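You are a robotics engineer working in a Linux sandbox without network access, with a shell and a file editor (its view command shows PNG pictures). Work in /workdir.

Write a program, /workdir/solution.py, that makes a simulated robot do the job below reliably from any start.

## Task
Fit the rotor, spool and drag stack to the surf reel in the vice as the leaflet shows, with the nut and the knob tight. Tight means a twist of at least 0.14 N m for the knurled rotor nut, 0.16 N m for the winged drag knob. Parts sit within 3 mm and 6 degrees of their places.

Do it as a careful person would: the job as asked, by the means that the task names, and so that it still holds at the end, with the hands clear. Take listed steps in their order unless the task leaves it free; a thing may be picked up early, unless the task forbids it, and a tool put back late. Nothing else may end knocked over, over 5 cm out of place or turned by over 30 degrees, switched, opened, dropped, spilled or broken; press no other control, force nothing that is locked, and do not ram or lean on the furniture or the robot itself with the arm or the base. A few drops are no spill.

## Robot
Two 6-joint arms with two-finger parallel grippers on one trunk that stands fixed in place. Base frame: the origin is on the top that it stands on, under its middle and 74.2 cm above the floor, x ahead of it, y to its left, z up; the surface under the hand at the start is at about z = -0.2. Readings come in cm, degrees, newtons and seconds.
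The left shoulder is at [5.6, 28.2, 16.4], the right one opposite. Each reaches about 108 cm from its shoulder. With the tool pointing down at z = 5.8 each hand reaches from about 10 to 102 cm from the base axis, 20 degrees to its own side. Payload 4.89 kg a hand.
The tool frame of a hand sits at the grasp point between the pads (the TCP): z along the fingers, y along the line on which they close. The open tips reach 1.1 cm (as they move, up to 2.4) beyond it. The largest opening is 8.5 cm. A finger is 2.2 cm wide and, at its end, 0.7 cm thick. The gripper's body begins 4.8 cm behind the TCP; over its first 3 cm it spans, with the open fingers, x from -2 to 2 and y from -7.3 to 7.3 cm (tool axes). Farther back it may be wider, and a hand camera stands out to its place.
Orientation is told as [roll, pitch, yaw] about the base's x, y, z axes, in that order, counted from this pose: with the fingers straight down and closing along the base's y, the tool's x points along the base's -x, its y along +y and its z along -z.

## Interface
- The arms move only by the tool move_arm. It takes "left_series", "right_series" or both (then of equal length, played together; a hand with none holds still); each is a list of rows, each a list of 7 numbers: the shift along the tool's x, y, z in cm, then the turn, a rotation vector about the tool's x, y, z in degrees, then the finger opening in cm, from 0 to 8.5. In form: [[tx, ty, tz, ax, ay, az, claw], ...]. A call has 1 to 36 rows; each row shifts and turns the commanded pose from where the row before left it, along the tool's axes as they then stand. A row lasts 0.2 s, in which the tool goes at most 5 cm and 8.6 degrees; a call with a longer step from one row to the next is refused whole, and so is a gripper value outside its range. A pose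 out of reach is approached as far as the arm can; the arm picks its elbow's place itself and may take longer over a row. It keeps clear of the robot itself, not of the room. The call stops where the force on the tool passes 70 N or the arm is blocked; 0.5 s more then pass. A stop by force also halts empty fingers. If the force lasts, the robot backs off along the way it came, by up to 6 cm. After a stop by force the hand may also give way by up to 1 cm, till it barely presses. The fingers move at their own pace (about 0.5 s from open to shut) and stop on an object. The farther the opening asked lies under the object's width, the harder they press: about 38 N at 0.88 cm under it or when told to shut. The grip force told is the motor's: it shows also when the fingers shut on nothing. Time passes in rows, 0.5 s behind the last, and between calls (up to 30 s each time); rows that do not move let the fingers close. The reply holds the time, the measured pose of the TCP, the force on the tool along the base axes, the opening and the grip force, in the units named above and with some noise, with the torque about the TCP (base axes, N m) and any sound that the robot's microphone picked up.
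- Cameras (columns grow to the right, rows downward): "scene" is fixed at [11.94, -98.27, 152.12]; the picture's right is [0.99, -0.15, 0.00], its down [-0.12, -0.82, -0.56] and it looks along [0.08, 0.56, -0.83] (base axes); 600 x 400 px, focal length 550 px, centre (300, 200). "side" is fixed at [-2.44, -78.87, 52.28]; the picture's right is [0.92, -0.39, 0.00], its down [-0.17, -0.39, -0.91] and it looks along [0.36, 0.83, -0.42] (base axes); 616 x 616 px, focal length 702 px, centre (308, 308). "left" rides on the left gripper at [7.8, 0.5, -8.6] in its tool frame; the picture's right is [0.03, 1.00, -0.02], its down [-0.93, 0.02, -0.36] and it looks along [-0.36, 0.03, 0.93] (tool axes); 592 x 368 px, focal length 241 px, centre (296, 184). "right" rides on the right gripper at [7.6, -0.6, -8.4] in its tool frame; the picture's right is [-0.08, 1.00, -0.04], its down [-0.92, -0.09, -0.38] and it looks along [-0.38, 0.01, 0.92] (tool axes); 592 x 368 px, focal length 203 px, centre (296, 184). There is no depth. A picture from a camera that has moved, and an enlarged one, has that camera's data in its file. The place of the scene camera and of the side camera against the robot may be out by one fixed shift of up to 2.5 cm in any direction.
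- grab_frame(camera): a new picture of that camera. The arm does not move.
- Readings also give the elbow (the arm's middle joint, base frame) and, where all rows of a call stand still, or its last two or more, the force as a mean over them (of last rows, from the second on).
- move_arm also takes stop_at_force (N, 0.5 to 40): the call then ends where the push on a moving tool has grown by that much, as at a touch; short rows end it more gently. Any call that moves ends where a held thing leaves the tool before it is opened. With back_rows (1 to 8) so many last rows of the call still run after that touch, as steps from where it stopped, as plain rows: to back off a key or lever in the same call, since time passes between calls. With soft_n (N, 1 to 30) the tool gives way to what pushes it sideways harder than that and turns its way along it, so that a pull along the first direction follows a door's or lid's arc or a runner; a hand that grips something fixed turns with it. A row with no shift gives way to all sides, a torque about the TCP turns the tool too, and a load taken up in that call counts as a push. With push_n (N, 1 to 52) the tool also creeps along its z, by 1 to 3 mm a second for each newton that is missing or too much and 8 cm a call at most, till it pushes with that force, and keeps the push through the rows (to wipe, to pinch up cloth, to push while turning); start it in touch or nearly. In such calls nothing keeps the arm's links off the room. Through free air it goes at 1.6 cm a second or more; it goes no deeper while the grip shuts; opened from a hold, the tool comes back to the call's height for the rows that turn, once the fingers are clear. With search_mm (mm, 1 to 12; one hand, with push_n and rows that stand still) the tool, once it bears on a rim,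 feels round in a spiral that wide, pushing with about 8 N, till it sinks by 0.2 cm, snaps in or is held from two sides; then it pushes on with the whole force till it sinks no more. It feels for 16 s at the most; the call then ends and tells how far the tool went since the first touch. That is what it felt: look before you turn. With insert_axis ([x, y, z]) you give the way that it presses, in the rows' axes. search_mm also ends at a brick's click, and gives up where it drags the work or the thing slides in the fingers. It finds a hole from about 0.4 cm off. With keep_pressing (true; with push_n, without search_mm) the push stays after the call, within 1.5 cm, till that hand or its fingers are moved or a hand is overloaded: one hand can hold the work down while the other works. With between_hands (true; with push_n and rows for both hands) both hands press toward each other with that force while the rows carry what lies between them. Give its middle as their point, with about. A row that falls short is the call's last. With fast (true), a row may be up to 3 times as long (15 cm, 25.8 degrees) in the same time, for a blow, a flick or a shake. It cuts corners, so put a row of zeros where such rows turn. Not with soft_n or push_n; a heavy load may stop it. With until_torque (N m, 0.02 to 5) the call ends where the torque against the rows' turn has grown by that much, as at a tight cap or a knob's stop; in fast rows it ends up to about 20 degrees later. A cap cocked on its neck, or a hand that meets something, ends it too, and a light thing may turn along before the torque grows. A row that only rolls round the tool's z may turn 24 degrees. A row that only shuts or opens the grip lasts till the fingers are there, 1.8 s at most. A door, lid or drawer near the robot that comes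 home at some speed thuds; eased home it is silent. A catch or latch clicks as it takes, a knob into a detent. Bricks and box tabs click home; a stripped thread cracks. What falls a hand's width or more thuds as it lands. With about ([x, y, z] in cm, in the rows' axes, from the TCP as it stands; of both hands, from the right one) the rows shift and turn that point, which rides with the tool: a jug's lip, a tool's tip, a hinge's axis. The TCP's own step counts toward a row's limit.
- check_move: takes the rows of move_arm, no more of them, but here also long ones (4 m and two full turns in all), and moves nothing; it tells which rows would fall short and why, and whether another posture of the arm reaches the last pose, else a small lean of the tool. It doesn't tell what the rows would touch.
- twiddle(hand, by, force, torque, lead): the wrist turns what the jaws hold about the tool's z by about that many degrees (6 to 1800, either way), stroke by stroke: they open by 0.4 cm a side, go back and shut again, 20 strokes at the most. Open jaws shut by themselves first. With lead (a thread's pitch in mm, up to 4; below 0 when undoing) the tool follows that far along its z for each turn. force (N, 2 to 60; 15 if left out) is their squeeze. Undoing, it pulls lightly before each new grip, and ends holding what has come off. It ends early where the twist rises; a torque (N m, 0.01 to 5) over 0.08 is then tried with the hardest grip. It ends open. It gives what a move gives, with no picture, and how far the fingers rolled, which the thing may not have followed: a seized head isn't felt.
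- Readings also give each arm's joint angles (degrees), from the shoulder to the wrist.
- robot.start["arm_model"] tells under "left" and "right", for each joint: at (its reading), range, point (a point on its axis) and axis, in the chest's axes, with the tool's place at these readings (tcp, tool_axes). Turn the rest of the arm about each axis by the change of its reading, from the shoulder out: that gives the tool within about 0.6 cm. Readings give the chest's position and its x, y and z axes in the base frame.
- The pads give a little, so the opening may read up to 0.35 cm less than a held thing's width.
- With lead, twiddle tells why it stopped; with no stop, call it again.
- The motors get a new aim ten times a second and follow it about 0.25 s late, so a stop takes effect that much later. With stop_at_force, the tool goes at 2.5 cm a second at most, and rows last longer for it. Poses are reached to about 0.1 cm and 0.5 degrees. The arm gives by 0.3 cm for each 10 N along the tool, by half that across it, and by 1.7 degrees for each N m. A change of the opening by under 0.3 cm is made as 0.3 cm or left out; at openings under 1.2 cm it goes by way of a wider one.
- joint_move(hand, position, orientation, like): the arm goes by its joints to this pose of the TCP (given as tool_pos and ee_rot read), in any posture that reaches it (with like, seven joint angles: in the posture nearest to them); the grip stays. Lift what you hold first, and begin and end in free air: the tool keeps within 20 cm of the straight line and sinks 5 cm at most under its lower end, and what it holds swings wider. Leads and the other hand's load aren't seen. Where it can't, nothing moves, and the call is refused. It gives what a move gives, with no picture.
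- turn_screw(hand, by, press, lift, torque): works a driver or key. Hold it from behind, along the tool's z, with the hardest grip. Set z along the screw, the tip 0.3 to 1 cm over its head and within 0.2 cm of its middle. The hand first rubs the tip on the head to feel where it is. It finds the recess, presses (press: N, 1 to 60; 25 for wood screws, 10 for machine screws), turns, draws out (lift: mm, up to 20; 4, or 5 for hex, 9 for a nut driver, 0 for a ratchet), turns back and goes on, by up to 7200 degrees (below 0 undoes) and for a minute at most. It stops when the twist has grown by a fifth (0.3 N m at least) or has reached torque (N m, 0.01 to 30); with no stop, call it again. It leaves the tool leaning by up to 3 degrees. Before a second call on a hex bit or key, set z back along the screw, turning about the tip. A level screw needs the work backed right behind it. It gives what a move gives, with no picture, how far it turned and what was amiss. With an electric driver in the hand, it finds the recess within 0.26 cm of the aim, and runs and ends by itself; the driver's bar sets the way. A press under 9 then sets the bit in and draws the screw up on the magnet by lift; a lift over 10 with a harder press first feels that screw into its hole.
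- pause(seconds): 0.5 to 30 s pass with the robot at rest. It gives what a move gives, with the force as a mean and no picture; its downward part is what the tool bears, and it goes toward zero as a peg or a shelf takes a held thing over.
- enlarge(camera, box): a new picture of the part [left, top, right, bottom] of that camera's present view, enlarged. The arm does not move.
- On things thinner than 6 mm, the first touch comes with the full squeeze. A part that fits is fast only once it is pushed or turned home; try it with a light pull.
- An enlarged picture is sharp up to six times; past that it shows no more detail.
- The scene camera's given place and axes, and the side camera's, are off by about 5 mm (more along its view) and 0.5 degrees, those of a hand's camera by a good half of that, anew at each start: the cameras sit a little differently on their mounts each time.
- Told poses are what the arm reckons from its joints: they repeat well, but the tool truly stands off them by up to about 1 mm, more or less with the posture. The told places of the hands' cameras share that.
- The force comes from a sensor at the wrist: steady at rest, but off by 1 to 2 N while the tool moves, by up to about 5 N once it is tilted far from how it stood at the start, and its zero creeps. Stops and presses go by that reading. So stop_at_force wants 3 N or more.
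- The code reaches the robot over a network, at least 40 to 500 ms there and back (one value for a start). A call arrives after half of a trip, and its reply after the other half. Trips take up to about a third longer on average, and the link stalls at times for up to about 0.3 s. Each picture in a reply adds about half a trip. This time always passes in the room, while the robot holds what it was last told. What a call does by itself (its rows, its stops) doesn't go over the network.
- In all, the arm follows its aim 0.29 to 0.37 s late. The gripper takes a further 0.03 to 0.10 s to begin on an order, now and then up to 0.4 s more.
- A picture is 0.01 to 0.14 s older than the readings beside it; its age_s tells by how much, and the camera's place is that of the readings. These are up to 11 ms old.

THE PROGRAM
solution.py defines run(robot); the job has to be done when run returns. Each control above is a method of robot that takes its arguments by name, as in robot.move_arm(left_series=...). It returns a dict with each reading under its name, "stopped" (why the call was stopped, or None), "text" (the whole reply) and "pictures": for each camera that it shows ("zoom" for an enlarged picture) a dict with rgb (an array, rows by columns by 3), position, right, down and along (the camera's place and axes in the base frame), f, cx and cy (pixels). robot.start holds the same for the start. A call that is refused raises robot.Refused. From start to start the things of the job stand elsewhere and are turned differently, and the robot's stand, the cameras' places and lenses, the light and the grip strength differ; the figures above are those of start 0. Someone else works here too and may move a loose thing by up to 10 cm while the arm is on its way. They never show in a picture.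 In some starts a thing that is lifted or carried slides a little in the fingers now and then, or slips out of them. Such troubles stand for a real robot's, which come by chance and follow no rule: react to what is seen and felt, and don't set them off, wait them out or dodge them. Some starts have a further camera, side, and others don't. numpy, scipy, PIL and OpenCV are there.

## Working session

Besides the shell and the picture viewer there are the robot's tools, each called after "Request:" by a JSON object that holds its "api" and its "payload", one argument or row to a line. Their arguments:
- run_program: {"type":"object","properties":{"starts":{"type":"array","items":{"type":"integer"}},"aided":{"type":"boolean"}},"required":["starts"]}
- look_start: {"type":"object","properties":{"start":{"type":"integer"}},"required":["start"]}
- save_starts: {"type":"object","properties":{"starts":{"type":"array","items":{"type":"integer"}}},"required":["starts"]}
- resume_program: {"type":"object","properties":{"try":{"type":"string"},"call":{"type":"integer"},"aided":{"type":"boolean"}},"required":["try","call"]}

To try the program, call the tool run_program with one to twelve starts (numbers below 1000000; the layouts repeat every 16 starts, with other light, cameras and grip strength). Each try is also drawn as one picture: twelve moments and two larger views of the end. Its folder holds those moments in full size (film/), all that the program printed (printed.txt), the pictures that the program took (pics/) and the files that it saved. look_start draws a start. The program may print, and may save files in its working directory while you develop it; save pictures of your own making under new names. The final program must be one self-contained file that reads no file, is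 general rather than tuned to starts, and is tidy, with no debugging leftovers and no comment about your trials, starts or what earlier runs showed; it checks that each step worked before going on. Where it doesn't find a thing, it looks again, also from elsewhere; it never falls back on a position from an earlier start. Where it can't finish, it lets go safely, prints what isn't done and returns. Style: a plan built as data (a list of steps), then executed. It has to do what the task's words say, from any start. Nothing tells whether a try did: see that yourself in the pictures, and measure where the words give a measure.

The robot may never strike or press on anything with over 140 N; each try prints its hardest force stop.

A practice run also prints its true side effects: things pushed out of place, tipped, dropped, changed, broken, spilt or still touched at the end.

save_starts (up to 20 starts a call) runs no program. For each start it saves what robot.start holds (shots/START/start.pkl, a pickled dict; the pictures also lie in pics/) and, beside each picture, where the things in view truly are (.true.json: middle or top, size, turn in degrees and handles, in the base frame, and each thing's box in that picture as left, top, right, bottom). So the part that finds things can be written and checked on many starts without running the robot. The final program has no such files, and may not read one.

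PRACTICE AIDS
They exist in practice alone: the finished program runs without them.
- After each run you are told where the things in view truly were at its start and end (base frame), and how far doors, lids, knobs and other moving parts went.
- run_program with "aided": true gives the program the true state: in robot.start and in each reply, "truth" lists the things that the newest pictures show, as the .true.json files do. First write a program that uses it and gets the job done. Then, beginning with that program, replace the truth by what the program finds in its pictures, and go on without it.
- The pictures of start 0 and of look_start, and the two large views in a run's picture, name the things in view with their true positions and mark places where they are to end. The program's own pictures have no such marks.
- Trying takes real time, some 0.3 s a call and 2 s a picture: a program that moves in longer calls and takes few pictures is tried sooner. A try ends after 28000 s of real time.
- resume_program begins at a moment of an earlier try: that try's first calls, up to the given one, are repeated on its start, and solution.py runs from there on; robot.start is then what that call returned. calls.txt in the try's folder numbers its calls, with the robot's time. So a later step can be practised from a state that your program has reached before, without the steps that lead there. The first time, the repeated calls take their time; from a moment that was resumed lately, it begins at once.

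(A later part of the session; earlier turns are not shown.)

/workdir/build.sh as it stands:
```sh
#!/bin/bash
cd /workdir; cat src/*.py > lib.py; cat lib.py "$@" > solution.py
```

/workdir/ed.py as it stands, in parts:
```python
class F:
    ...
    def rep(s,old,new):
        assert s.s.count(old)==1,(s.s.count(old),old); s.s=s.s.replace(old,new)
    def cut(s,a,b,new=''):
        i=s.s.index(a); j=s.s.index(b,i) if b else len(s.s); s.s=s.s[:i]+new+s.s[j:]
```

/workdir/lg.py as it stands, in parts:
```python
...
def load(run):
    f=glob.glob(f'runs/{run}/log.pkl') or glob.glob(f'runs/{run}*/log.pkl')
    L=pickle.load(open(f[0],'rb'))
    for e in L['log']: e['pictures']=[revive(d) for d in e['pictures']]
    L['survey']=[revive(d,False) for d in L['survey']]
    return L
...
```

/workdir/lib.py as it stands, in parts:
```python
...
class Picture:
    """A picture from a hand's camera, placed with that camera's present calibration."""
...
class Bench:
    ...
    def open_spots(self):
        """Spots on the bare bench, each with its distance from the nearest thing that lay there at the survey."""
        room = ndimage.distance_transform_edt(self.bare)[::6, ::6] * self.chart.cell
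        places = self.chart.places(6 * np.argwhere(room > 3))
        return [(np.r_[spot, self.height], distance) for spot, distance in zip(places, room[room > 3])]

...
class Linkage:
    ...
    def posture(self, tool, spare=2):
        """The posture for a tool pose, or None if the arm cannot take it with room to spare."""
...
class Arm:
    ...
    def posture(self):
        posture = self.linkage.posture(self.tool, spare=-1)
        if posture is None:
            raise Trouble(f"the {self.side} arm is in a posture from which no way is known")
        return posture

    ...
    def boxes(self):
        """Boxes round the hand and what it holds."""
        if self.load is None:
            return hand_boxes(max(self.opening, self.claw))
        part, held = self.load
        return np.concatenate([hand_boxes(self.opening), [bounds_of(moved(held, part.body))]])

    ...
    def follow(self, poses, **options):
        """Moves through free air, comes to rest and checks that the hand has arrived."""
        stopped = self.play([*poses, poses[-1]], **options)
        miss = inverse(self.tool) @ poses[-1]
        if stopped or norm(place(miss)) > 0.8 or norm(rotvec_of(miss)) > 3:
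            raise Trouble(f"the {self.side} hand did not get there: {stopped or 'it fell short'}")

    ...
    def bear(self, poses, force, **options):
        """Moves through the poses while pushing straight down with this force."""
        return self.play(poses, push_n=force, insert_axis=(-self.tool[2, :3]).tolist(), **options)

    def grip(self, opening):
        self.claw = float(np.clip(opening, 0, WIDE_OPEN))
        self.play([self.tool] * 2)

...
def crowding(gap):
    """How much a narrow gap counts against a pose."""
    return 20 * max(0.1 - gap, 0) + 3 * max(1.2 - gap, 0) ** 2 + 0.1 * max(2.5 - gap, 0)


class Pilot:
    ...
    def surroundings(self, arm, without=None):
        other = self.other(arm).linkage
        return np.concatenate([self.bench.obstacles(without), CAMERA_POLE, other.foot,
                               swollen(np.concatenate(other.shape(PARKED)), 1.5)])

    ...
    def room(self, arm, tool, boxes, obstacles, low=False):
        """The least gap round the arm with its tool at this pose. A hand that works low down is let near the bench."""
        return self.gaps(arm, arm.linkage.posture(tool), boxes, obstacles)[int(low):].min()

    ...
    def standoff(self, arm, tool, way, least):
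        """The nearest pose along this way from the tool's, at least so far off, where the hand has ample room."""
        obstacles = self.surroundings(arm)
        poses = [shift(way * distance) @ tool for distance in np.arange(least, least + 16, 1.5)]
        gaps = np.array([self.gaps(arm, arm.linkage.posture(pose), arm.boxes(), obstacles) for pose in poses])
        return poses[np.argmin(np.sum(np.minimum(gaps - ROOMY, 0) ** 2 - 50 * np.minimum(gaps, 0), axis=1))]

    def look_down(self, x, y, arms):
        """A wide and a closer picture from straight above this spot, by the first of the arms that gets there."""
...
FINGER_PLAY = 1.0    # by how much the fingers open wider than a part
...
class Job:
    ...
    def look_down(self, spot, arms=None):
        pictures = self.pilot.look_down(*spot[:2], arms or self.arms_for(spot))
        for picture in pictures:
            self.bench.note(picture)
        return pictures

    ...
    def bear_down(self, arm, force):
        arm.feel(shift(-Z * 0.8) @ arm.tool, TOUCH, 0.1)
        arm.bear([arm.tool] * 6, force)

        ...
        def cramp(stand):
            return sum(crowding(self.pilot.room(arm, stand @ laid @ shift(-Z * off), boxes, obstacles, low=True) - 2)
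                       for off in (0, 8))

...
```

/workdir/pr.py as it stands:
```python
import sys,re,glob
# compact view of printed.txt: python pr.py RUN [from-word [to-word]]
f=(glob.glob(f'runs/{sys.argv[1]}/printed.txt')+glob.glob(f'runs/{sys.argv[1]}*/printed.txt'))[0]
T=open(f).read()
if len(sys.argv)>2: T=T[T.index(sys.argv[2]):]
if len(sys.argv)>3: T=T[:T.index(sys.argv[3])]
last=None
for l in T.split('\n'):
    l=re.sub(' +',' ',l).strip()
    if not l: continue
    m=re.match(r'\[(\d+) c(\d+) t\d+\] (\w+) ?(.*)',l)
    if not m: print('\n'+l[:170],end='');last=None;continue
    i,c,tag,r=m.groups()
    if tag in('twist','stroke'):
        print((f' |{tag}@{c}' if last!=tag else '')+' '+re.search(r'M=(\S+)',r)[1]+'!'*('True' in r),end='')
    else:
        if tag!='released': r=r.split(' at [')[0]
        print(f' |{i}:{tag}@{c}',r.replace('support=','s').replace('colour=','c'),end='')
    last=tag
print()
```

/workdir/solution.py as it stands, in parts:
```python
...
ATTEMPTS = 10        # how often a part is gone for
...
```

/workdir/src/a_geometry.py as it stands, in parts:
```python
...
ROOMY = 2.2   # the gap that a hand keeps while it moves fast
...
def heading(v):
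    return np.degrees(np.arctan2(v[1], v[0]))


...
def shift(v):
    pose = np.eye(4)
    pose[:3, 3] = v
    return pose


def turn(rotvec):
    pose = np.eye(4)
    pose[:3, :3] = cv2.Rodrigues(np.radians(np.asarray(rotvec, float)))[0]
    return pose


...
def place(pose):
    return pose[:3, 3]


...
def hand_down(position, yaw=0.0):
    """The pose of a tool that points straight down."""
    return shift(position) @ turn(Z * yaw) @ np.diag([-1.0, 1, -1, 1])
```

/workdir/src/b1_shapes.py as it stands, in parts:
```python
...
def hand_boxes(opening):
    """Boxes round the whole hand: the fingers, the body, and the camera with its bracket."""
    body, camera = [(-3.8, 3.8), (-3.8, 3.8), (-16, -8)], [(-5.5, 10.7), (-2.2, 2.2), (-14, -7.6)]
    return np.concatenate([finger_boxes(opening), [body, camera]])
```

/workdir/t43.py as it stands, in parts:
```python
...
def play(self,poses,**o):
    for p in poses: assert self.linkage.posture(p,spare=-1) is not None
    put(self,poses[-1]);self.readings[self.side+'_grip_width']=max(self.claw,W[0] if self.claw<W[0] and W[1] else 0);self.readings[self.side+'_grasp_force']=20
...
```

```bash
cd /workdir && cat ed.py && grep -n "follow(" src/*.py | cut -c1-120 && python - <<'E'
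from ed import F
with F('f') as f:
    f.cut('''    def standoff(''','''    def look_down(''','''    def standoff(self, arm, tool, way, least):
        """The nearest pose along this way, at least so far off, with as much room as there is before anything bars it."""
        obstacles = self.surroundings(arm)
        poses = [shift(way * distance) @ tool for distance in np.arange(least, least + 16, 1.5)]
        gaps = np.array([self.gaps(arm, arm.linkage.posture(pose), arm.boxes(), obstacles) for pose in poses])
        barred = np.any(gaps < np.minimum(np.maximum.accumulate(gaps) - 0.3, 0.5), axis=1)
        gaps = gaps[np.cumsum(barred) == 0]
        return poses[np.argmin(np.sum(np.minimum(gaps - ROOMY, 0) ** 2 - 50 * np.minimum(gaps, 0), axis=1))]

''')
with F('e') as f:
    f.rep('''        self.lens = Picture(''','''        self.wary = 0      # for how many more moves it feels its way, after it has run into something
        self.lens = Picture(''')
    f.rep('''    def follow(self, poses, **options):
        """Moves through free air, comes to rest and checks that the hand has arrived."""
        stopped = self.play([*poses, poses[-1]], **options)
''','''    def follow(self, poses):
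        """Moves through free air, comes to rest and checks that the hand has arrived."""
        stopped = self.play([*poses, poses[-1]], **({"stop_at_force": 15} if self.wary else {}))
        self.wary = 10 if stopped else max(self.wary - 1, 0)
''')
with F('g') as f:
    f.rep('ATTEMPTS = 10 ','ATTEMPTS = 14 ')
    f.rep('''            self.bear_down(arm, 6)
            arm.claw = grip.width - 0.28
            arm.bear([arm.tool] * 3, 6)''','''            self.bear_down(arm, 10)
            arm.claw = grip.width - 0.28
            arm.bear([arm.tool] * 3, 10)''')
    f.rep('''        obstacles, boxes = self.pilot.surroundings(arm), hand_boxes(grasp.opening + FINGER_PLAY)
''','''        obstacles, boxes = self.pilot.surroundings(arm), hand_boxes(grasp.opening + FINGER_PLAY)
        upward, holds = (laid @ arm.load[1])[:3, 2], [laid]
        if upward[2] < 0.5:
            holds.append(hand_down(place(laid), heading(upward)) @ turn(Y * 50))   # the one that will stand it up
''')
    f.rep('''            return sum(crowding(self.pilot.room(arm, stand @ laid @ shift(-Z * off), boxes, obstacles, low=True) - 2)
                       for off in (0, 8))''','''            return sum(crowding(self.pilot.room(arm, stand @ hold @ shift(-Z * off), boxes, obstacles, low=True) - 2)
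                       for hold in holds for off in (0, 8))''')
E
cat t43.py; cat src/a_geometry.py src/b1_shapes.py
```

```text
class F:
    def __init__(s,n): import glob; s.n=(glob.glob(f'src/{n}*')+[n])[0]; s.s=open(s.n).read()
    def __enter__(s): return s
    def __exit__(s,*a):
        if a[0] is None: open(s.n,'w').write(s.s)
    def rep(s,old,new):
        assert s.s.count(old)==1,(s.s.count(old),old); s.s=s.s.replace(old,new)
    def cut(s,a,b,new=''):
        i=s.s.index(a); j=s.s.index(b,i) if b else len(s.s); s.s=s.s[:i]+new+s.s[j:]
src/e_arm.py:164:    def follow(self, poses, **options):
src/e_arm.py:172:        self.follow(self.line(goal, pace))
src/f_pilot.py:94:            arm.follow(poses[:-1])
src/g_job.py:627:            arm.follow(arm.roll(-180 if arm.posture[5] > 30 else 0))
# offline kinematic rehearsal of toppled recoveries
from off import *
import time,collections
rng=np.random.default_rng(int(sys.argv[1]))
def play(self,poses,**o):
    for p in poses: assert self.linkage.posture(p,spare=-1) is not None
    put(self,poses[-1]);self.readings[self.side+'_grip_width']=max(self.claw,W[0] if self.claw<W[0] and W[1] else 0);self.readings[self.side+'_grasp_force']=20
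Arm.play=play
W=[0,False]
Job.clutter=lambda *a:balls([],0);Job.inspect_again=lambda *a:None;Job.check_load=lambda *a:0
def approach(self,part,pose,grasp):
    arm,tool=grasp.arm,pose@grasp.local;hover=tool@shift(-Z*(part.height-grasp.grip.low+.9));arm.claw=grasp.opening;W[:]=grasp.grip.width,True
    self.pilot.travel(arm,self.pilot.standoff(arm,hover,-tool[:3,2],5));arm.glide(tool)
Job.approach=approach
def tr(self,tag,part,pose,pics,**v):
    if tag=='grasp': print(f" [{v['side'][0]} {v['kind']} c{v['cost']:.1f} t{v['tilt']:.0f} sw{v['swing']}]",end='')
    if tag=='laying': print(f" lay c{v['cost']:.1f} {v['at'][:2]}",end='')
    if tag=='down': print(f" down {v['foot']:.1f}",end='')
Job.trace=tr
for r in sys.argv[2:]:
    L=load('035_start'+r);j=job_of(L);b=j.bench
    for a in j.pilot.arms: put(a,a.linkage.tool(PARKED))
    for step in PLAN:
        if not isinstance(step,Fit): continue
        l=b.leads(step.part,.3)
        if l: b.forget(l[0],step.part.radius+.7)
        for g in TOPPLED.get(step.part,[]):
            while True:
                pose=shift(np.r_[place(b.reel)[:2]+rng.uniform(-1,1,2)*[18,25],b.height])@turn(Z*rng.uniform(0,360))
                if gap_between(moved(pose,g.body),np.concatenate([b.obstacles(),CAMERA_POLE]+[a.linkage.foot for a in j.pilot.arms]))>0.2: break
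            print(r,g.name[-6:],int(tilt_of(g.stance)),place(pose)[:2].round(),end='');t=time.time()
            for a in j.arms_for(place(pose)):
                v=j.pilot.viewpoint(a,place(pose),g.radius,[])
                if v is not None: j.pilot.travel(a,v);break
            ok=j.bring(step,Find(1,g,pose,[]),[])
            try:
                if ok: j.press(j.pilot.arm,step,10)
                else: j.pilot.park(j.pilot.arm)
            except Trouble as e: print('AFTER',e);put(j.pilot.arm,j.pilot.arm.linkage.tool(PARKED))
            b.sightings[step.part]=np.empty((0,3))
            print(' %.0fs'%(time.time()-t))
        b.mount(step.part,b.reel@shift(Z*step.seat))
"""Assembles the surf reel in the vice in the order of its leaflet.

Lengths are in cm, angles in degrees, poses are 4 x 4 matrices in the base frame.
A part's own frame has its origin in the middle of its foot and z along its bore.
"""
import contextlib
import itertools
from dataclasses import dataclass, field, replace
from functools import cache, cached_property

import cv2
import numpy as np
from scipy import ndimage
from scipy.optimize import least_squares
from scipy.spatial.distance import cdist
from scipy.spatial.transform import Rotation

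X, Y, Z = np.eye(3)
WIDE_OPEN = 8.5
AMPLE = 4.0   # a gap beyond which more room is of no use
ROOMY = 2.2   # the gap that a hand keeps while it moves fast
TOUCH = 4.5   # the force (N) at which a careful move stops


class Trouble(Exception):
    """A step did not work out as it should."""


class Lost(Trouble):
    """A part is not where it was, or not in the fingers."""


# ---------------------------------------------------------------- geometry

def norm(v):
    return np.linalg.norm(v, axis=-1)


def unit(v):
    return v / (np.linalg.norm(v, axis=-1, keepdims=True) + 1e-12)


def wrap(degrees, period=360):
    return (degrees + period / 2) % period - period / 2


def heading(v):
    return np.degrees(np.arctan2(v[1], v[0]))


def angle_between(a, b):
    return np.degrees(np.arctan2(norm(np.cross(a, b)), a @ b))


def level(degrees):
    """Level unit vectors with these headings."""
    a = np.radians(degrees)
    return np.stack([np.cos(a), np.sin(a), 0 * a], -1)


def shift(v):
    pose = np.eye(4)
    pose[:3, 3] = v
    return pose


def turn(rotvec):
    pose = np.eye(4)
    pose[:3, :3] = cv2.Rodrigues(np.radians(np.asarray(rotvec, float)))[0]
    return pose


def frame(x, y, z, origin):
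    pose = np.eye(4)
    pose[:3] = np.stack([x, y, z, origin], 1)
    return pose


def swivel(a, b):
    """The shortest turn that takes one direction to another."""
    return turn(unit(np.cross(a, b)) * angle_between(a, b))


def rotvec_of(pose):
    return Rotation.from_matrix(pose[:3, :3]).as_rotvec(degrees=True)


def place(pose):
    return pose[:3, 3]


def tilt_of(pose):
    return angle_between(Z, pose[:3, 2])


def inverse(pose):
    return np.linalg.inv(pose)


def carry(pose, points):
    return points @ pose[:3, :3].T + pose[:3, 3]


def grid(*axes):
    return np.stack(np.meshgrid(*axes, indexing="ij"), -1)


def hand_down(position, yaw=0.0):
    """The pose of a tool that points straight down."""
    return shift(position) @ turn(Z * yaw) @ np.diag([-1.0, 1, -1, 1])


# ---------------------------------------------------------------- shapes, as rows of balls (x, y, z, radius)

def balls(points, radius):
    points = np.reshape(points, (-1, 3))
    return np.c_[points, np.full(len(points), radius)]


def rod(start, end, radius):
    return balls(np.linspace(start, end, int(norm(np.subtract(end, start)) / (0.7 * radius)) + 2), radius)


def block(*bounds, ball=0.3):
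    points = grid(*(np.linspace(low + ball, high - ball, int((high - low) / (2.5 * ball)) + 1) for low, high in bounds))
    surface = np.ones(points.shape[:3], bool)
    surface[1:-1, 1:-1, :-1] = False
    return balls(points[surface], ball)


def drum(radius, low, high):
    ball = min(0.4, (high - low) / 2)
    rim = level(np.arange(0, 360, 35 / radius)) * (radius - ball)
    return balls([rim + Z * z for z in np.linspace(low + ball, high - ball, int(high - low) + 2)], ball)


def moved(pose, shape):
    return np.c_[carry(pose, shape[:, :3]), shape[:, 3]]


def swollen(shape, margin):
    return shape + [0, 0, 0, margin]


def corners_of(boxes):
    return boxes[:, np.arange(3), grid(*[(0, 1)] * 3).reshape(-1, 3)]


def bounds_of(shape):
    return np.c_[(shape[:, :3] - shape[:, 3:]).min(0), (shape[:, :3] + shape[:, 3:]).max(0)]


def gap_between(shape, other):
    return np.min(cdist(shape[:, :3], other[:, :3]) - shape[:, 3:] - other[:, 3], initial=AMPLE)


def gaps_to_boxes(boxes, pose, shape):
    """The gaps between a shape's nearer balls and boxes that stand at this pose, each (low, high) along x, y and z."""
    local = moved(inverse(pose), shape)
    beyond = np.maximum(boxes[..., 0].min(0) - local[:, :3], local[:, :3] - boxes[..., 1].max(0))
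    local = local[beyond.max(1) - local[:, 3] < AMPLE]
    outside = np.abs(local[:, None, :3] - boxes.mean(2)) - np.ptp(boxes, axis=2) / 2
    return np.min(norm(np.maximum(outside, 0)) + np.minimum(outside.max(2), 0) - local[:, 3:], axis=1)


def finger_reach(opening):
    """How far the fingertips stand beyond the TCP; they swing forward on an arc as they shut."""
    return np.sqrt(5.71 ** 2 - ((opening - 1.27) / 2) ** 2) - 3.27


def finger_boxes(opening):
    """Boxes round the fingers and their links in the tool's frame, the two pads first."""
    pad, tip = opening / 2, finger_reach(opening)
    one = np.array([[(-1.1, 1.1), (pad, pad + 0.7), (tip - 3.8, tip)],
                    [(-0.9, 0.9), (pad, pad + 1.4), (tip - 4.2, tip - 0.7)],
                    [(-1.9, 1.9), (pad, pad + 3.2), (tip - 6.5, tip - 4.2)],
                    [(-2.0, 2.0), (0, 4.8 + 0.6 * pad), (tip - 7.8, tip - 6.5)],
                    [(-2.0, 2.0), (0, 6.2 + 0.26 * pad), (-9.5, tip - 7.8)]])
    other = one.copy()
    other[:, 1] = -one[:, 1, ::-1]
    return np.stack([one, other], 1).reshape(-1, 3, 2)


def hand_boxes(opening):
    """Boxes round the whole hand: the fingers, the body, and the camera with its bracket."""
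    body, camera = [(-3.8, 3.8), (-3.8, 3.8), (-16, -8)], [(-5.5, 10.7), (-2.2, 2.2), (-14, -7.6)]
    return np.concatenate([finger_boxes(opening), [body, camera]])
```

```bash
cd /workdir
./build.sh x15.py x_trace.py && python -c "import ast;ast.parse(open('solution.py').read())" && sed -i 's/viewpoint(a,place(pose),g.radius,\[\])/viewpoint(a,place(pose),g.radius,[],[])/' t43.py && timeout 500 python t43.py 5 137 2>&1 | cut -c1-200 | tail -30
```

```text
/workdir/lib.py:1136: UserWarning: Gimbal lock detected. Setting third angle to zero since it is not possible to uniquely determine all angles.
  stopped = self.play([*poses, poses[-1]], **({"stop_at_force": 15} if self.wary else {}))
/workdir/lib.py:1155: UserWarning: Gimbal lock detected. Setting third angle to zero since it is not possible to uniquely determine all angles.
  return self.play(self.line(goal, pace), stop_at_force=force) is not None
/workdir/lib.py:1163: UserWarning: Gimbal lock detected. Setting third angle to zero since it is not possible to uniquely determine all angles.
  self.play([self.tool] * 2)
137 earing 90 [46. 49.] [l Grip c0.2 t0 swNone] down -0.8 down -5.5 3s
137 clutch 90 [27. 12.] [l Grip c0.2 t0 swNone] down -0.8 down -5.7 11s
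137 clutch 180 [32. 11.] [l Grip c3.1 t32 sw90]Trying again: there is no open place on the bench.
 17s
137 h hood 90 [53. 42.] [l Grip c0.5 t0 swNone] down -0.8 down -4.6 4s
137 h hood 180 [32. 58.] [l Grip c3.0 t50 sw-90] lay c-0.7 [40. 75.] 6s
137 or nut 90 [41. 12.] [l Grip c1.6 t10 swNone] down -0.8 down -0.8 15s
137  wheel 90 [27. 53.] [l Grip c1.6 t10 swNone] down -0.5 down -0.5 5s
137  spool 92 [42.  9.] [l Grip c1.7 t10 swNone] down -0.8 down -3.8 11s
137  spool 180 [33. 19.] [l Grip c3.0 t32 sw90] lay c7.7 [22. 72.] 15s
137  plate 180 [46. 25.] [l Grip c3.2 t40 sw104]Trying again: there is no open place on the bench.
 15s
137 g knob 137 [25. 25.] [l Grip c3.1 t58 sw-104] lay c-1.3 [16. 24.] 10s
137 g knob 180 [17. 56.] [l Grip c3.1 t58 sw-105] lay c-0.7 [40. 75.] 8s
```

```bash
cd /workdir && python - <<'E'
from ed import F
with F('g') as f:
    f.rep('''        upward, holds = (laid @ arm.load[1])[:3, 2], [laid]
        if upward[2] < 0.5:
            holds.append(hand_down(place(laid), heading(upward)) @ turn(Y * 50))   # the one that will stand it up
''','''        upward = (laid @ arm.load[1])[:3, 2]
        next_hold = hand_down(place(laid), heading(upward)) @ turn(Y * (50 if upward[2] < 0.15 else 0))
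''')
    f.cut('''        def cramp(stand):''','''        spots = sorted(self.bench.open_spots()''','''        def cramp(tool):
            return sum(crowding(self.pilot.room(arm, tool @ shift(-Z * off), boxes, obstacles, low=True) - 2) for off in (0, 8))

''')
    f.rep("costs = [cost + cramp(stand) for cost, stand in stands]","costs = [cost + cramp(stand @ laid) + min(cramp(stand @ next_hold), 4) for cost, stand in stands]")
    f.rep("cramp=cramp(stand), ","cramp=cramp(stand @ laid), ")
E
./build.sh x15.py x_trace.py && timeout 500 python -W ignore t43.py 5 137 2>&1 | cut -c1-200 | grep -v None
```

```text
137 clutch 180 [32. 11.] [l Grip c3.1 t32 sw90] lay c2.8 [40. 75.] 19s
137 h hood 180 [32. 58.] [l Grip c3.0 t50 sw-90] lay c-0.7 [40. 75.] 7s
137  spool 180 [33. 19.] [l Grip c3.0 t32 sw90] lay c2.7 [16. 24.] 17s
137  plate 180 [46. 25.] [l Grip c3.2 t40 sw104]Trying again: there is no open place on the bench.
 19s
137 g knob 137 [25. 25.] [l Grip c3.1 t58 sw-104] lay c-0.7 [40. 75.] 14s
137 g knob 180 [17. 56.] [l Grip c3.1 t58 sw-105] lay c-0.7 [40. 75.] 8s
```

Request:
{"api": "run_program", "payload": {
  "starts": [134,135,137,131,140,133],
  "aided": true
}}

```text
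start 134: the program ran to its end; ended at 1802 s after 894 calls; force stops 0; side effects: none; picture: runs/039_start134/film.png
truly, at the start (base frame, cm): pinion bearing middle [26.6, -20.2, 1.3], turned -73.0 degrees; roller clutch middle [15.0, -27.5, 0.5], turned 71.0 degrees; clutch hood middle [24.3, -2.1, 0.6], turned -133.0 degrees; surf reel rotor middle [39.8, -13.4, 3.4], turned 110.0 degrees; click wheel middle [35.4, 8.0, 0.1], turned 60.0 degrees; surf reel spool middle [48.1, -23.3, 2.3], turned 41.0 degrees; carbon drag disc middle [24.3, 13.2, 1.4], turned -103.0 degrees; steel drag disc middle [30.6, 20.6, 1.4], turned -66.0 degrees; carbon drag disc middle [23.6, 20.0, 1.4], turned -83.0 degrees; bronze drag disc middle [31.2, 14.0, 1.4], turned -87.0 degrees; carbon drag disc middle [23.0, 26.6, 1.4], turned -73.0 degrees; pressure plate middle [30.0, 27.3, 1.6], turned 112.0 degrees; knurled rotor nut middle [25.1, 33.0, 0.4], turned 167.0 degrees; winged drag knob middle [8.9, 20.3, 0.8], turned -143.0 degrees; leaflet middle [57.3, 7.2, 12.9], turned -83.0 degrees; white parts board middle [35.9, -25.6, 0.5], turned -73.0 degrees
truly, at the end (base frame, cm): pinion bearing middle [29.0, -2.3, 8.7], turned 162.0 degrees; roller clutch middle [29.0, -2.3, 9.9], turned 72.0 degrees; clutch hood middle [29.0, -2.4, 9.6], turned -123.0 degrees; surf reel rotor middle [29.8, -2.2, 11.9], turned -81.0 degrees; surf reel spool middle [29.0, -2.3, 13.3], turned -38.0 degrees; carbon drag disc middle [29.0, -2.3, 13.7], turned -65.0 degrees; steel drag disc middle [29.0, -2.3, 13.9], turned -19.0 degrees; carbon drag disc middle [29.0, -2.3, 14.3], turned -76.0 degrees; bronze drag disc middle [29.0, -2.3, 14.2], turned -100.0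 degrees; carbon drag disc middle [29.0, -2.3, 14.0], turned -18.0 degrees; pressure plate middle [29.0, -2.3, 14.7], turned -129.0 degrees; knurled rotor nut middle [29.0, -2.3, 11.8], turned 171.0 degrees; winged drag knob middle [29.0, -2.3, 16.2], turned -137.0 degrees

start 135: the program ran to its end; ended at 1734 s after 837 calls; force stops 0; side effects: none; picture: runs/039_start135/film.png
truly, at the start (base frame, cm): pinion bearing middle [17.1, -9.9, 1.0], turned -104.0 degrees; roller clutch middle [22.8, -27.7, 1.0], turned 163.0 degrees; clutch hood middle [21.9, -23.3, 1.1], turned 68.0 degrees; surf reel rotor middle [34.6, -18.5, 2.8], turned 36.0 degrees; click wheel middle [10.8, 1.8, -0.2], turned 41.0 degrees; surf reel spool middle [22.8, -16.2, 2.3], turned 134.0 degrees; carbon drag disc middle [38.1, 12.9, 1.0], turned 103.0 degrees; steel drag disc middle [29.1, 25.0, 1.0], turned 89.0 degrees; carbon drag disc middle [31.3, 11.7, 1.0], turned 88.0 degrees; bronze drag disc middle [37.0, 19.5, 1.0], turned -54.0 degrees; carbon drag disc middle [30.2, 18.4, 1.0], turned 120.0 degrees; pressure plate middle [36.0, 26.0, 1.3], turned -90.0 degrees; knurled rotor nut middle [23.4, 9.2, 0.9], turned 84.0 degrees; winged drag knob middle [3.1, 10.4, 0.5], turned 166.0 degrees; leaflet middle [55.1, -2.3, 12.6], turned -82.0 degrees; white parts board middle [30.5, 18.4, 0.3], turned -81.0 degrees
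truly, at the end (base frame, cm): pinion bearing middle [25.2, -4.4, 8.4], turned 15.0 degrees; roller clutch middle [25.2, -4.4, 9.5], turned 140.0 degrees; clutch hood middle [25.2, -4.4, 9.3], turned 67.0 degrees; surf reel rotor middle [25.9, -4.4, 11.6], turned -85.0 degrees; click wheel middle [25.1, -4.4, 12.6], turned -54.0 degrees; surf reel spool middle [25.2, -4.4, 13.0], turned -131.0 degrees; carbon drag disc middle [25.2, -4.4, 14.0], turned 92.0 degrees; steel drag disc middle [25.2, -4.5, 13.6], turned 45.0 degrees; carbon drag disc middle [25.1, -4.5, 13.4], turned 90.0 degrees; bronze drag disc middle [25.1, -4.5, 13.9], turned -50.0 degrees; carbon drag disc middle [25.1, -4.5, 13.7], turned 50.0 degrees; pressure plate middle [25.1, -4.5, 14.4], turned 158.0 degrees; knurled rotor nut middle [25.1, -4.4, 11.5], turned 109.0 degrees; winged drag knob middle [25.1, -4.4, 15.9], turned 178.0 degrees

start 137: the program ran to its end; ended at 2822 s after 1200 calls; force stops 1, the hardest at 109 N; side effects: none; picture: runs/039_start137/film.png
truly, at the start (base frame, cm): pinion bearing middle [28.2, 18.9, 0.7], turned -105.0 degrees; roller clutch middle [28.4, 37.2, -0.1], turned -178.0 degrees; clutch hood middle [14.5, 11.6, 0.0], turned 117.0 degrees; surf reel rotor middle [39.0, 5.2, 2.8], turned -175.0 degrees; click wheel middle [39.2, 43.1, -0.5], turned -90.0 degrees; surf reel spool middle [44.0, -3.3, 1.3], turned 157.0 degrees; carbon drag disc middle [40.2, 49.5, 0.8], turned -94.0 degrees; steel drag disc middle [47.0, 47.8, 0.8], turned 71.0 degrees; carbon drag disc middle [41.7, 56.0, 0.8], turned -97.0 degrees; bronze drag disc middle [48.6, 54.3, 0.8], turned 91.0 degrees; carbon drag disc middle [43.4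, 62.4, 0.8], turned -99.0 degrees; pressure plate middle [50.2, 60.8, 1.0], turned 78.0 degrees; knurled rotor nut middle [16.0, 32.1, -0.2], turned -101.0 degrees; winged drag knob middle [12.7, 62.9, 0.2], turned -177.0 degrees; white parts board middle [42.1, 55.9, 0.1], turned -104.0 degrees; white parts board middle [33.2, 9.4, -0.1], turned -105.0 degrees
truly, at the end (base frame, cm): pinion bearing middle [34.8, 34.0, 8.1], turned -63.0 degrees; roller clutch middle [34.7, 34.0, 9.3], turned 130.0 degrees; clutch hood middle [34.7, 34.0, 9.0], turned 25.0 degrees; surf reel rotor middle [35.5, 33.9, 11.3], turned -98.0 degrees; click wheel middle [34.8, 34.0, 12.3], turned -81.0 degrees; surf reel spool middle [34.8, 34.0, 12.7], turned -104.0 degrees; carbon drag disc middle [34.8, 34.0, 13.1], turned -109.0 degrees; carbon drag disc middle [34.8, 34.0, 13.8], turned -91.0 degrees; bronze drag disc middle [34.8, 34.0, 13.6], turned 70.0 degrees; carbon drag disc middle [34.8, 34.0, 13.4], turned 6.0 degrees; pressure plate middle [34.8, 34.0, 14.1], turned -15.0 degrees; knurled rotor nut middle [34.8, 34.0, 11.2], turned -5.0 degrees; winged drag knob middle [14.6, 37.1, 0.2], turned -63.0 degrees

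start 131: the program ran to its end; ended at 1935 s after 918 calls; force stops 0; side effects: none; picture: runs/039_start131/film.png
truly, at the start (base frame, cm): pinion bearing middle [25.9, -11.1, 0.7], turned -91.0 degrees; roller clutch middle [40.3, -39.0, -0.1], turned -4.0 degrees; clutch hood middle [30.5, -35.4, 0.0], turned -11.0 degrees; surf reel rotor middle [15.0, -20.9, 2.0], turned 0.0 degrees; click wheel middle [47.9, 35.0, -0.5], turned 94.0 degrees; surf reel spool middle [18.8, -1.8, 1.3], turned 171.0 degrees; carbon drag disc middle [32.1, 14.3, 0.8], turned -72.0 degrees; steel drag disc middle [31.6, 20.8, 0.8], turned 86.0 degrees; carbon drag disc middle [38.5, 21.5, 0.8], turned -97.0 degrees; bronze drag disc middle [31.0, 27.6, 0.8], turned 82.0 degrees; carbon drag disc middle [39.2, 14.8, 0.8], turned 99.0 degrees; pressure plate middle [38.0, 28.2, 1.0], turned 86.0 degrees; knurled rotor nut middle [15.9, 5.3, -0.2], turned -37.0 degrees; winged drag knob middle [57.3, 24.6, 0.2], turned -77.0 degrees; leaflet middle [60.6, -8.5, 12.3], turned -80.0 degrees; white parts board middle [33.1, -19.0, -0.1], turned -91.0 degrees
truly, at the end (base frame, cm): pinion bearing middle [31.9, -1.2, 8.1], turned 48.0 degrees; roller clutch middle [31.9, -1.3, 9.3], turned 127.0 degrees; clutch hood middle [31.9, -1.3, 9.0], turned 73.0 degrees; surf reel rotor middle [32.6, -1.2, 11.3], turned -89.0 degrees; click wheel middle [31.9, -1.2, 12.3], turned 26.0 degrees; surf reel spool middle [31.8, -1.3, 12.7], turned 136.0 degrees; steel drag disc middle [31.8, -1.3, 13.3], turned 59.0 degrees; carbon drag disc middle [31.8, -1.3, 13.8], turned -118.0 degrees; bronze drag disc middle [31.8, -1.3, 13.6], turned 82.0 degrees; carbon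 drag disc middle [31.8, -1.3, 13.4], turned 127.0 degrees; pressure plate middle [31.9, -1.2, 14.1], turned 128.0 degrees; winged drag knob middle [31.8, -1.2, 15.7], turned -64.0 degrees

start 140: the program ran to its end; ended at 1624 s after 543 calls; force stops 0; side effects: none; picture: runs/039_start140/film.png
truly, at the start (base frame, cm): pinion bearing middle [15.9, -19.6, 0.9], turned 171.0 degrees; roller clutch middle [13.5, 7.2, 0.5], turned 173.0 degrees; clutch hood middle [27.2, -17.0, 1.5], turned 130.0 degrees; surf reel rotor middle [34.0, -12.0, 3.4], turned 26.0 degrees; click wheel middle [39.5, 35.3, 0.1], turned -113.0 degrees; surf reel spool middle [22.9, -12.5, 2.7], turned -179.0 degrees; carbon drag disc middle [36.9, 18.8, 1.4], turned -112.0 degrees; steel drag disc middle [35.9, 12.1, 1.4], turned -117.0 degrees; carbon drag disc middle [31.0, 26.5, 1.4], turned -116.0 degrees; bronze drag disc middle [30.0, 19.9, 1.4], turned 72.0 degrees; carbon drag disc middle [29.0, 13.2, 1.4], turned -118.0 degrees; pressure plate middle [38.0, 25.4, 1.6], turned 70.0 degrees; knurled rotor nut middle [23.8, 16.5, 1.2], turned 40.0 degrees; winged drag knob middle [5.6, 10.7, 0.9], turned 29.0 degrees; leaflet middle [56.5, 8.4, 13.0], turned -80.0 degrees; white parts board middle [27.3, -20.2, 0.5], turned -59.0 degrees
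truly, at the end (base frame, cm): pinion bearing middle [26.9, -0.2, 8.8], turned -161.0 degrees; roller clutch middle [13.8, 23.9, 1.1], turned -180.0 degrees; clutch hood middle [27.2, -17.0, 1.5], turned 130.0 degrees; surf reel rotor middle [34.0, -12.0, 3.4], turned 26.0 degrees; click wheel middle [39.5, 35.3, 0.1], turned -113.0 degrees; surf reel spool middle [22.9, -12.5, 2.7], turned -179.0 degrees; carbon drag disc middle [36.9, 18.8, 1.4], turned -112.0 degrees; steel drag disc middle [35.9, 12.1, 1.4], turned -117.0 degrees; carbon drag disc middle [31.0, 26.5, 1.4], turned -116.0 degrees; bronze drag disc middle [30.0, 19.9, 1.4], turned 72.0 degrees; carbon drag disc middle [29.0, 13.2, 1.4], turned -118.0 degrees; pressure plate middle [38.0, 25.4, 1.6], turned 70.0 degrees; knurled rotor nut middle [23.8, 16.5, 1.2], turned 40.0 degrees; winged drag knob middle [5.6, 10.7, 0.9], turned 29.0 degrees

start 133: the program ran to its end; ended at 757 s after 261 calls; force stops 0; side effects: none; picture: runs/039_start133/film.png
truly, at the start (base frame, cm): pinion bearing middle [22.6, 14.8, 1.1], turned -94.0 degrees; roller clutch middle [44.6, -9.4, 0.3], turned 143.0 degrees; clutch hood middle [38.8, -0.9, 1.3], turned 152.0 degrees; surf reel rotor middle [9.4, 20.8, 2.4], turned 60.0 degrees; click wheel middle [15.0, 30.9, -0.1], turned -125.0 degrees; surf reel spool middle [28.5, -1.5, 2.5], turned -120.0 degrees; carbon drag disc middle [39.0, 41.7, 1.2], turned -83.0 degrees; steel drag disc middle [37.6, 48.3, 1.2], turned 96.0 degrees; carbon drag disc middle [30.8, 46.9, 1.2], turned -79.0 degrees; bronze drag disc middle [32.0, 40.4, 1.2], turned -60.0 degrees; carbon drag disc middle [29.6, 53.5, 1.2], turned 92.0 degrees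; pressure plate middle [36.4, 54.9, 1.4], turned 106.0 degrees; knurled rotor nut middle [28.9, 60.9, 0.2], turned 130.0 degrees; winged drag knob middle [21.7, 23.7, 0.7], turned 164.0 degrees; white parts board middle [29.4, 6.5, 0.3], turned -94.0 degrees; leaflet middle [54.2, 24.0, 12.8], turned -91.0 degrees
truly, at the end (base frame, cm): pinion bearing middle [24.1, 32.1, -0.1], turned -99.0 degrees; roller clutch middle [44.6, -9.4, 0.3], turned 143.0 degrees; clutch hood middle [38.8, -0.9, 1.3], turned 152.0 degrees; surf reel rotor middle [9.4, 20.8, 2.4], turned 60.0 degrees; click wheel middle [15.0, 30.9, -0.1], turned -125.0 degrees; surf reel spool middle [28.5, -1.5, 2.5], turned -120.0 degrees; carbon drag disc middle [39.0, 41.7, 1.2], turned -83.0 degrees; steel drag disc middle [37.6, 48.3, 1.2], turned 96.0 degrees; carbon drag disc middle [30.8, 46.9, 1.2], turned -79.0 degrees; bronze drag disc middle [32.0, 40.4, 1.2], turned -60.0 degrees; carbon drag disc middle [29.6, 53.5, 1.2], turned 92.0 degrees; pressure plate middle [36.4, 54.9, 1.4], turned 106.0 degrees; knurled rotor nut middle [28.9, 60.9, 0.2], turned 130.0 degrees; winged drag knob middle [21.7, 23.7, 0.7], turned 164.0 degrees
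```

```bash
cd /workdir; python pr.py 039_start133 "Done: take stock" | sed 's/|[0-9]*:changes[^|]*//g' | cut -c1-1800 | head -12; echo -----; python pr.py 039_start140 "Done: fit the pinion" | sed 's/|[0-9]*:changes[^|]*//g' | cut -c1-2200 | head -12
```

```text
Done: take stock of the parts. |3:inspect@43 s0.95 c0.99 foot=1.18 stance=0.0 |4:grasp@43 cost=0.08 side=left tilt=40.0 swing=None kind=Grip |5:hover@49 s0.86 c0.98 d=[-0.05 -0.01 0. ] |6:gripped@51 w=2.16 F=[-0.2 -1.1 2.3] g=31.8
TOPPLED pinion bearing 90 [26.4 35.6 2.9] |8:inspect@67 s0.53 c0.48 foot=1.88 stance=0.0 |9:inspect@67 s0.73 c0.75 foot=-0.27 stance=90.0 |11:inspect@74 s0.79 c0.57 foot=0.02 stance=0.0 |12:inspect@74 s0.68 c0.13 foot=0.07 stance=90.0 |15:inspect@124 s0.87 c0.7 foot=-0.01 stance=0.0 |16:inspect@124 s0.71 c0.11 foot=0.05 stance=90.0 |17:inspect@128 s0.84 c0.87 foot=0.02 stance=0.0 |18:inspect@128 s0.75 c0.7 foot=-0.39 stance=90.0 |19:grasp@128 cost=25.43 side=left tilt=32.0 swing=None kind=Grip
Trying again: the hand met something on its way to the pinion bearing. |20:inspect@140 s0.79 c0.72 foot=-0.08 stance=0.0 |21:inspect@140 s0.66 c0.21 foot=-0.08 stance=90.0 |22:grasp@140 cost=27.04 side=left tilt=40.0 swing=None kind=Grip
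Trying again: the hand met something on its way to the pinion bearing. |23:inspect@151 s0.83 c0.71 foot=-0.05 stance=0.0 |24:inspect@151 s0.63 c0.43 foot=-0.91 stance=90.0 |25:grasp@151 cost=28.17 side=left tilt=10.0 swing=None kind=Grip
Trying again: the hand met something on its way to the pinion bearing. |26:inspect@162 s0.68 c0.62 foot=0.14 stance=0.0 |27:inspect@162 s0.62 c0.21 foot=-0.13 stance=90.0 |29:inspect@169 s0.54 c0.55 foot=1.63 stance=0.0 |30:inspect@169 s0.66 c0.73 foot=1.63 stance=90.0 |31:inspect@173 s0.75 c0.26 foot=0.78 stance=0.0 |32:inspect@173 s0.42 c0.47 foot=-0.93 stance=90.0 |34:inspect@180 s0.84 c0.6 foot=0.04 stance=0.0 |35:inspect@180 s0.72 c0.14 foot=0.08 stance=90.0 |38:inspect@196 s0.56 c0.53 foot=1.73 stance=0.0 |39:inspect@196 s0.63 c0.79 foot=1.64 stance=90.0 |40:inspect@242 s0.73 c0.07 foot=-0.56 stance=0.0 |41:inspect@242 s0.72 c0.2 foot=-0.47 stance=90.0 |42:inspect@246 s0.65 c0.31 foot=1.94 stance=0.0 |43:inspect@246 s0.88 c0.23 foot=0.99 stance=90.0 |44:inspect@250 s0.58 c0.32 foot=1.32 stance=0.0 |45:inspect@250 s0.71 c0.74 foot=0.7 stance=90.0 |46:inspect@254 s0.7 c0.0 foot=3.05 stance=0.0 |47:inspect@254 s0.95 c0.47 foot=2.53 stance=90.0 |48:inspect@258 s0.64 c0.08 foot=-1.92 stance=0.0 |49:inspect@258 s0.71 c0.46 foot=1.77 stance=90.0
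Could not fit the pinion bearing: the pinion bearing is nowhere to be seen.
Not done: fit the pinion bearing; fit the roller clutch; fit the clutch hood; fit the surf reel rotor; fit the knurled rotor nut; tighten the knurled rotor nut; fit the c
real 891 s, cpu 236 s
-----

Done: fit the pinion bearing. |16:inspect@101 s0.9 c0.99 foot=0.02 stance=0.0 |17:grasp@101 cost=0.9 side=left tilt=32.0 swing=None kind=Grip |18:hover@107 s0.85 c0.79 d=[ 0.01 0.01 -0.02] |19:gripped@109 w=2.79 F=[ 0.6 1.3 -0.4] g=32.5
TOPPLED roller clutch 90 [ 9.4 24.2 3.5] |21:inspect@122 s0.39 c0.0 foot=0.95 stance=0.0 |22:inspect@122 s0.37 c0.46 foot=-0.39 stance=90.0 |23:inspect@122 s0.53 c0.53 foot=0.46 stance=180.0 |25:inspect@129 s0.38 c0.0 foot=-0.18 stance=0.0 |26:inspect@129 s0.43 c0.99 foot=-2.28 stance=90.0 |27:inspect@129 s0.49 c0.98 foot=0.19 stance=180.0 |31:inspect@143 s0.68 c0.14 foot=0.44 stance=0.0 |32:inspect@143 s0.6 c0.97 foot=0.4 stance=90.0 |33:inspect@143 s0.89 c0.93 foot=0.09 stance=180.0 |34:inspect@147 s0.65 c0.02 foot=0.48 stance=0.0 |35:inspect@147 s0.65 c0.94 foot=-0.29 stance=90.0 |36:inspect@147 s0.92 c0.95 foot=0.06 stance=180.0 |37:inspect@152 s0.48 c0.98 foot=0.29 stance=180.0 |38:grasp@152 cost=3.07 side=left tilt=32.0 swing=90 kind=Grip |39:hover@159 s0.92 c0.66 d=[ 0.02 0.02 -0.02] |40:gripped@161 w=2.79 F=[0.5 0.2 0. ] g=33.4 |41:laying@163 cost=3.12 cramp=0.54 at=[ 4. 24. -0.23] |42:inspect@178 s0.61 c0.13 foot=-0.45 stance=0.0 |43:inspect@178 s0.9 c0.93 foot=-0.01 stance=90.0 |44:inspect@178 s0.71 c0.9 foot=0.28 stance=180.0 |45:inspect@182 s0.49 c0.0 foot=0.8 stance=0.0 |46:inspect@182 s0.78 c0.99 foot=0.0 stance=90.0 |47:inspect@182 s0.68 c0.95 foot=-0.04 stance=180.0 |48:inspect@187 s0.78 c0.85 foot=0.0 stance=90.0 |49:grasp@187 cost=6.41 side=left tilt=58.0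 swing=0 kind=Grip |50:hover@193 s0.78 c0.9 d=[-0. -0. -0.03] |51:gripped@195 w=2.75 F=[ 1.6 2.2 -1.3] g=33.1 |52:laying@197 cost=3.16 cramp=0.63 at=[ 7. 24. -0.23] |53:inspect@212 s0.56 c0.0 foot=0.61 stance=0.0 |54:inspect@212 s0.83 c0.86 foot=0.05 stance=90.0 |55:inspect@212 s0.67 c0.88 foot=-0.26 stance=180.0 |56:inspect@217 s0.6 c0.0 foot=0.7 stance=0.0 |57:inspect@217 s0.91 c0.81 foot=-0.0 stance=90.0 |58:inspect@217 s0.63 c0.78 foot=-0.14 stance=180.0 |59:inspect@222 s0.79 c0.75 foot=-0.01 stance=90.0 |60:grasp@222 cost=9.01 side=left tilt=40.0 swing=0 kind=Grip |61:hover@228 s0.75 c0.98 d=[ 0.02 0. -0. ] |62:gripped@230 w=2.75 F=[ 0.8 0.7 -0.1] g=32.7 |63:laying@232 cost=2.79 cramp=0.54 at=[13. 21. -0.23] |64:inspect@247 s0.63 c0.41 foot=-0.18 stance=0.0 |65:inspect@247 s0.86 c0.97 foot=0.02 stance=90.0 |66:inspect@247 s0.68 c0.88 foot=1.15 stance=180.0 |67:inspect@251 s0.61 c0.23 foot=
Could not fit the roller clutch: the roller clutch could not be brought to the shaft.
Not done: fit the roller clutch; fit the clutch hood; fit the surf reel rotor; fit the knurled rotor nut; tighten the knurled rotor nut; fit the click wheel; fit the surf
real 1813 s, cpu 554 s
```

```bash
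cd /workdir && grep -n -E "STOP|NOTE.*thud|again|TOPPLE|Could not" runs/039_start137/printed.txt | cut -c1-170; python pr.py 039_start137 "Done: fit the pressure" | sed 's/|[0-9]*:changes[^|]*//g' | cut -c1-2200 | head -6
```

```text
11:TOPPLED pinion bearing 90 [32.1 58.4  2.5]
16:Trying again: the fingers met something beside the pinion bearing.
21:Trying again: the fingers met something beside the pinion bearing.
26:Trying again: the fingers met something beside the pinion bearing.
31:Trying again: the fingers met something beside the pinion bearing.
37:     STOP 141 stopped in row 6 (left hand): the held thing left the tool; the comman [24.98 61.74  8.92]
38:Looking again: a part slipped out of the fingers.
53:     NOTE 184 heard: thud
54:     STOP 184 stopped in row 17 (left hand): the held thing left the tool; the comma [22.97 43.91 15.61]
55:TOPPLE FAILED a part slipped out of the fingers
66:     STOP 206 stopped in row 4 (left hand): the held thing left the tool; the comman [29.93 39.12  8.96]
67:Looking again: a part slipped out of the fingers.
135:TOPPLED clutch hood 90 [19.9 11.1  3.3]
175:TOPPLED knurled rotor nut 90 [29.7 16.7  2.5]
185:Trying again: the fingers met something beside the knurled rotor nut.
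220:TOPPLED click wheel 90 [35.6 13.2  2.5]
231:     STOP 710 stopped in row 2 (left hand): it sank and bears again, or is held from [34.72 35.68 14.62]
232:  [203 c710 t1572] searched foot=-1.64 F=[-1.6  0.3  2.5] text=stopped in row 2 (left hand): it sank and bears again, or is held from two sides; the commanded pose is
239:TOPPLED surf reel spool 90 [18.1 14.4  4.4]
302:     STOP 902 stopped in row 2 (left hand): it sank and bears again, or is held from [35.06 33.89 17.34]
303:  [267 c902 t1994] searched foot=-0.18 F=[-0.2 -0.1  0.2] text=stopped in row 2 (left hand): it sank and bears again, or is held from two sides; the commanded pose is
306:     STOP 909 stopped in row 2 (left hand): it sank and bears again, or is held from [34.58 33.74 17.33]
307:  [270 c909 t2006] searched foot=-0.18 F=[-0.1  1.2 -0.6] text=stopped in row 2 (left hand): it sank and bears again, or is held from two sides; the commanded pose is
310:     STOP 916 stopped in row 2 (left hand): it sank and bears again, or is held from [34.55 33.76 17.39]
311:  [273 c916 t2024] searched foot=-0.1 F=[-0.1  1.  -0.7] text=stopped in row 2 (left hand): it sank and bears again, or is held from two sides; the commanded pose is 
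314:     STOP 923 stopped in row 2 (left hand): it sank and bears again, or is held from [34.77 34.05 17.35]
315:  [276 c923 t2038] searched foot=-0.14 F=[-0.6 -0.2 -0.4] text=stopped in row 2 (left hand): it sank and bears again, or is held from two sides; the commanded pose is
316:Trying again: the bronze drag disc does not go over the shaft.
331:     STOP 980 stopped in row 2 (left hand): it sank and bears again, or is held from [34.81 34.   17.21]
332:  [290 c980 t2138] searched foot=-0.42 F=[-1.   0.7  0.4] text=stopped in row 2 (left hand): it sank and bears again, or is held from two sides; the commanded pose is
339:TOPPLE FAILED the left arm has no clear way
347:     STOP 1023 stopped in row 2 (left hand): it sank and bears again, or is held from [34.55 33.81 17.4 ]
348:  [303 c1023 t2221] searched foot=-0.23 F=[-0.4  0.3 -0.5] text=stopped in row 2 (left hand): it sank and bears again, or is held from two sides; the commanded pose i
355:     STOP 1046 stopped in row 6 (left hand): the force on the tool passed its limit a [32.14 28.52 14.1 ]
356:TOPPLE FAILED the left hand did not get there: stopped in row 6 (left hand): the force on the tool passed its limit at 109 N (the readings are from after the stop); t
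357:     NOTE 1048 heard: thud
422:Could not fit the winged drag knob: the winged drag knob is nowhere to be seen.

Done: fit the pressure plate. |305:inspect@1033 s0.89 c0.86 foot=-0.04 stance=0.0 |306:grasp@1033 cost=0.0 side=left tilt=40.0 swing=None kind=Grip |307:hover@1039 s0.86 c0.59 d=[0.04 0.02 0.03] |308:gripped@1041 w=0.99 F=[1.5 1. 3.2] g=37.3
STOP 1046 stopped in row 6 (left hand): the force on the tool passed its limit a [32.14 28.52 14.1 ]
TOPPLE FAILED the left hand did not get there: stopped in row 6 (left hand): the force on the tool passed its limit at 109 N (the readings are from after the stop); the c
NOTE 1048 heard: thud |309:inspect@1056 s0.48 c0.15 foot=0.4 stance=0.0 |310:inspect@1056 s0.53 c0.44 foot=-0.91 stance=137.0 |311:inspect@1056 s0.59 c0.46 foot=-0.53 stance=180.0 |314:inspect@1066 s0.36 c0.38 foot=-0.03 stance=0.0 |315:inspect@1066 s0.55 c0.99 foot=-0.25 stance=137.0 |316:inspect@1066 s0.49 c0.91 foot=-0.12 stance=180.0 |318:inspect@1073 s0.47 c0.11 foot=-0.08 stance=0.0 |319:inspect@1073 s0.58 c0.43 foot=-0.9 stance=137.0 |320:inspect@1073 s0.58 c0.46 foot=-0.33 stance=180.0 |322:inspect@1080 s0.4 c0.38 foot=-0.07 stance=0.0 |323:inspect@1080 s0.54 c1.0 foot=-0.39 stance=137.0 |324:inspect@1080 s0.45 c0.99 foot=-0.47 stance=180.0 |325:inspect@1084 s0.16 c0.0 foot=1.01 stance=0.0 |326:inspect@1084 s0.32 c0.44 foot=1.26 stance=137.0 |327:inspect@1084 s0.36 c0.63 foot=-0.08 stance=180.0 |329:inspect@1091 s0.26 c0.0 foot=0.37 stance=0.0 |330:inspect@1091 s0.44 c0.99 foot=2.46 stance=137.0 |331:inspect@1091 s0.36 c0.98 foot=0.05 stance=180.0 |333:inspect@1098 s0.18 c0.0 foot=1.12 stance=0.0 |334:inspect@1098 s0.38 c0.95 foot=0.68 stance=137.0 |335:inspect@1098 s0.29 c0.19 foot=1.24 stance=180.0 |337:inspect@1105 s0.19 c0.0 foot=0.8 stance=0.0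 |338:inspect@1105 s0.25 c0.22 foot=-0.14 stance=137.0 |339:inspect@1105 s0.25 c0.17 foot=1.16 stance=180.0 |340:inspect@1109 s0.19 c0.0 foot=0.96 stance=0.0 |341:inspect@1109 s0.51 c0.92 foot=1.08 stance=137.0 |342:inspect@1109 s0.28 c0.1 foot=1.28 stance=180.0 |343:inspect@1113 s0.18 c0.0 foot=0.05 stance=0.0 |344:inspect@1113 s0.3 c0.03 foot=1.4 stance=137.0 |345:inspect@1113 s0.32 c0.03 foot=1.23 stance=180.0 |346:inspect@1117 s0.19 c0.0 foot=0.65 stance=0.0 |347:inspect@1117 s0.31 c0.19 foot=1.1 stance=137.0 |348:inspect@1117 s0.31 c0.19 foot=1.17 stance=180.0 |349:inspect@1161 s0.12 c0.0 foot=2.32 stance=0.0 |350:inspect@1161 s0.41 c0.6 foot=2.26 stance=137.0 |351:inspect@1161 s0.18 c0.28 foot=-2.3 stance=180.0 |352:inspect@1169 s0.35 c0.0 foot=-0.05 stance=0.0 |353:inspect@1169 s0.44 c0.84 foot=0.24 stance=137.0 |354:inspect@1169 s0.33 c0.89 foot=-0.31 stance=180.0 |355:inspect@1177 s0.23 c0.0 foot=0.67 stance=0.0 |356:inspect@1177 s0.55 c0.22 foot=0.55 stance=137.0 |357:inspect@1177 s0.2 c0.15 foot=-0.7
Could not fit the winged drag knob: the winged drag knob is nowhere to be seen.
```

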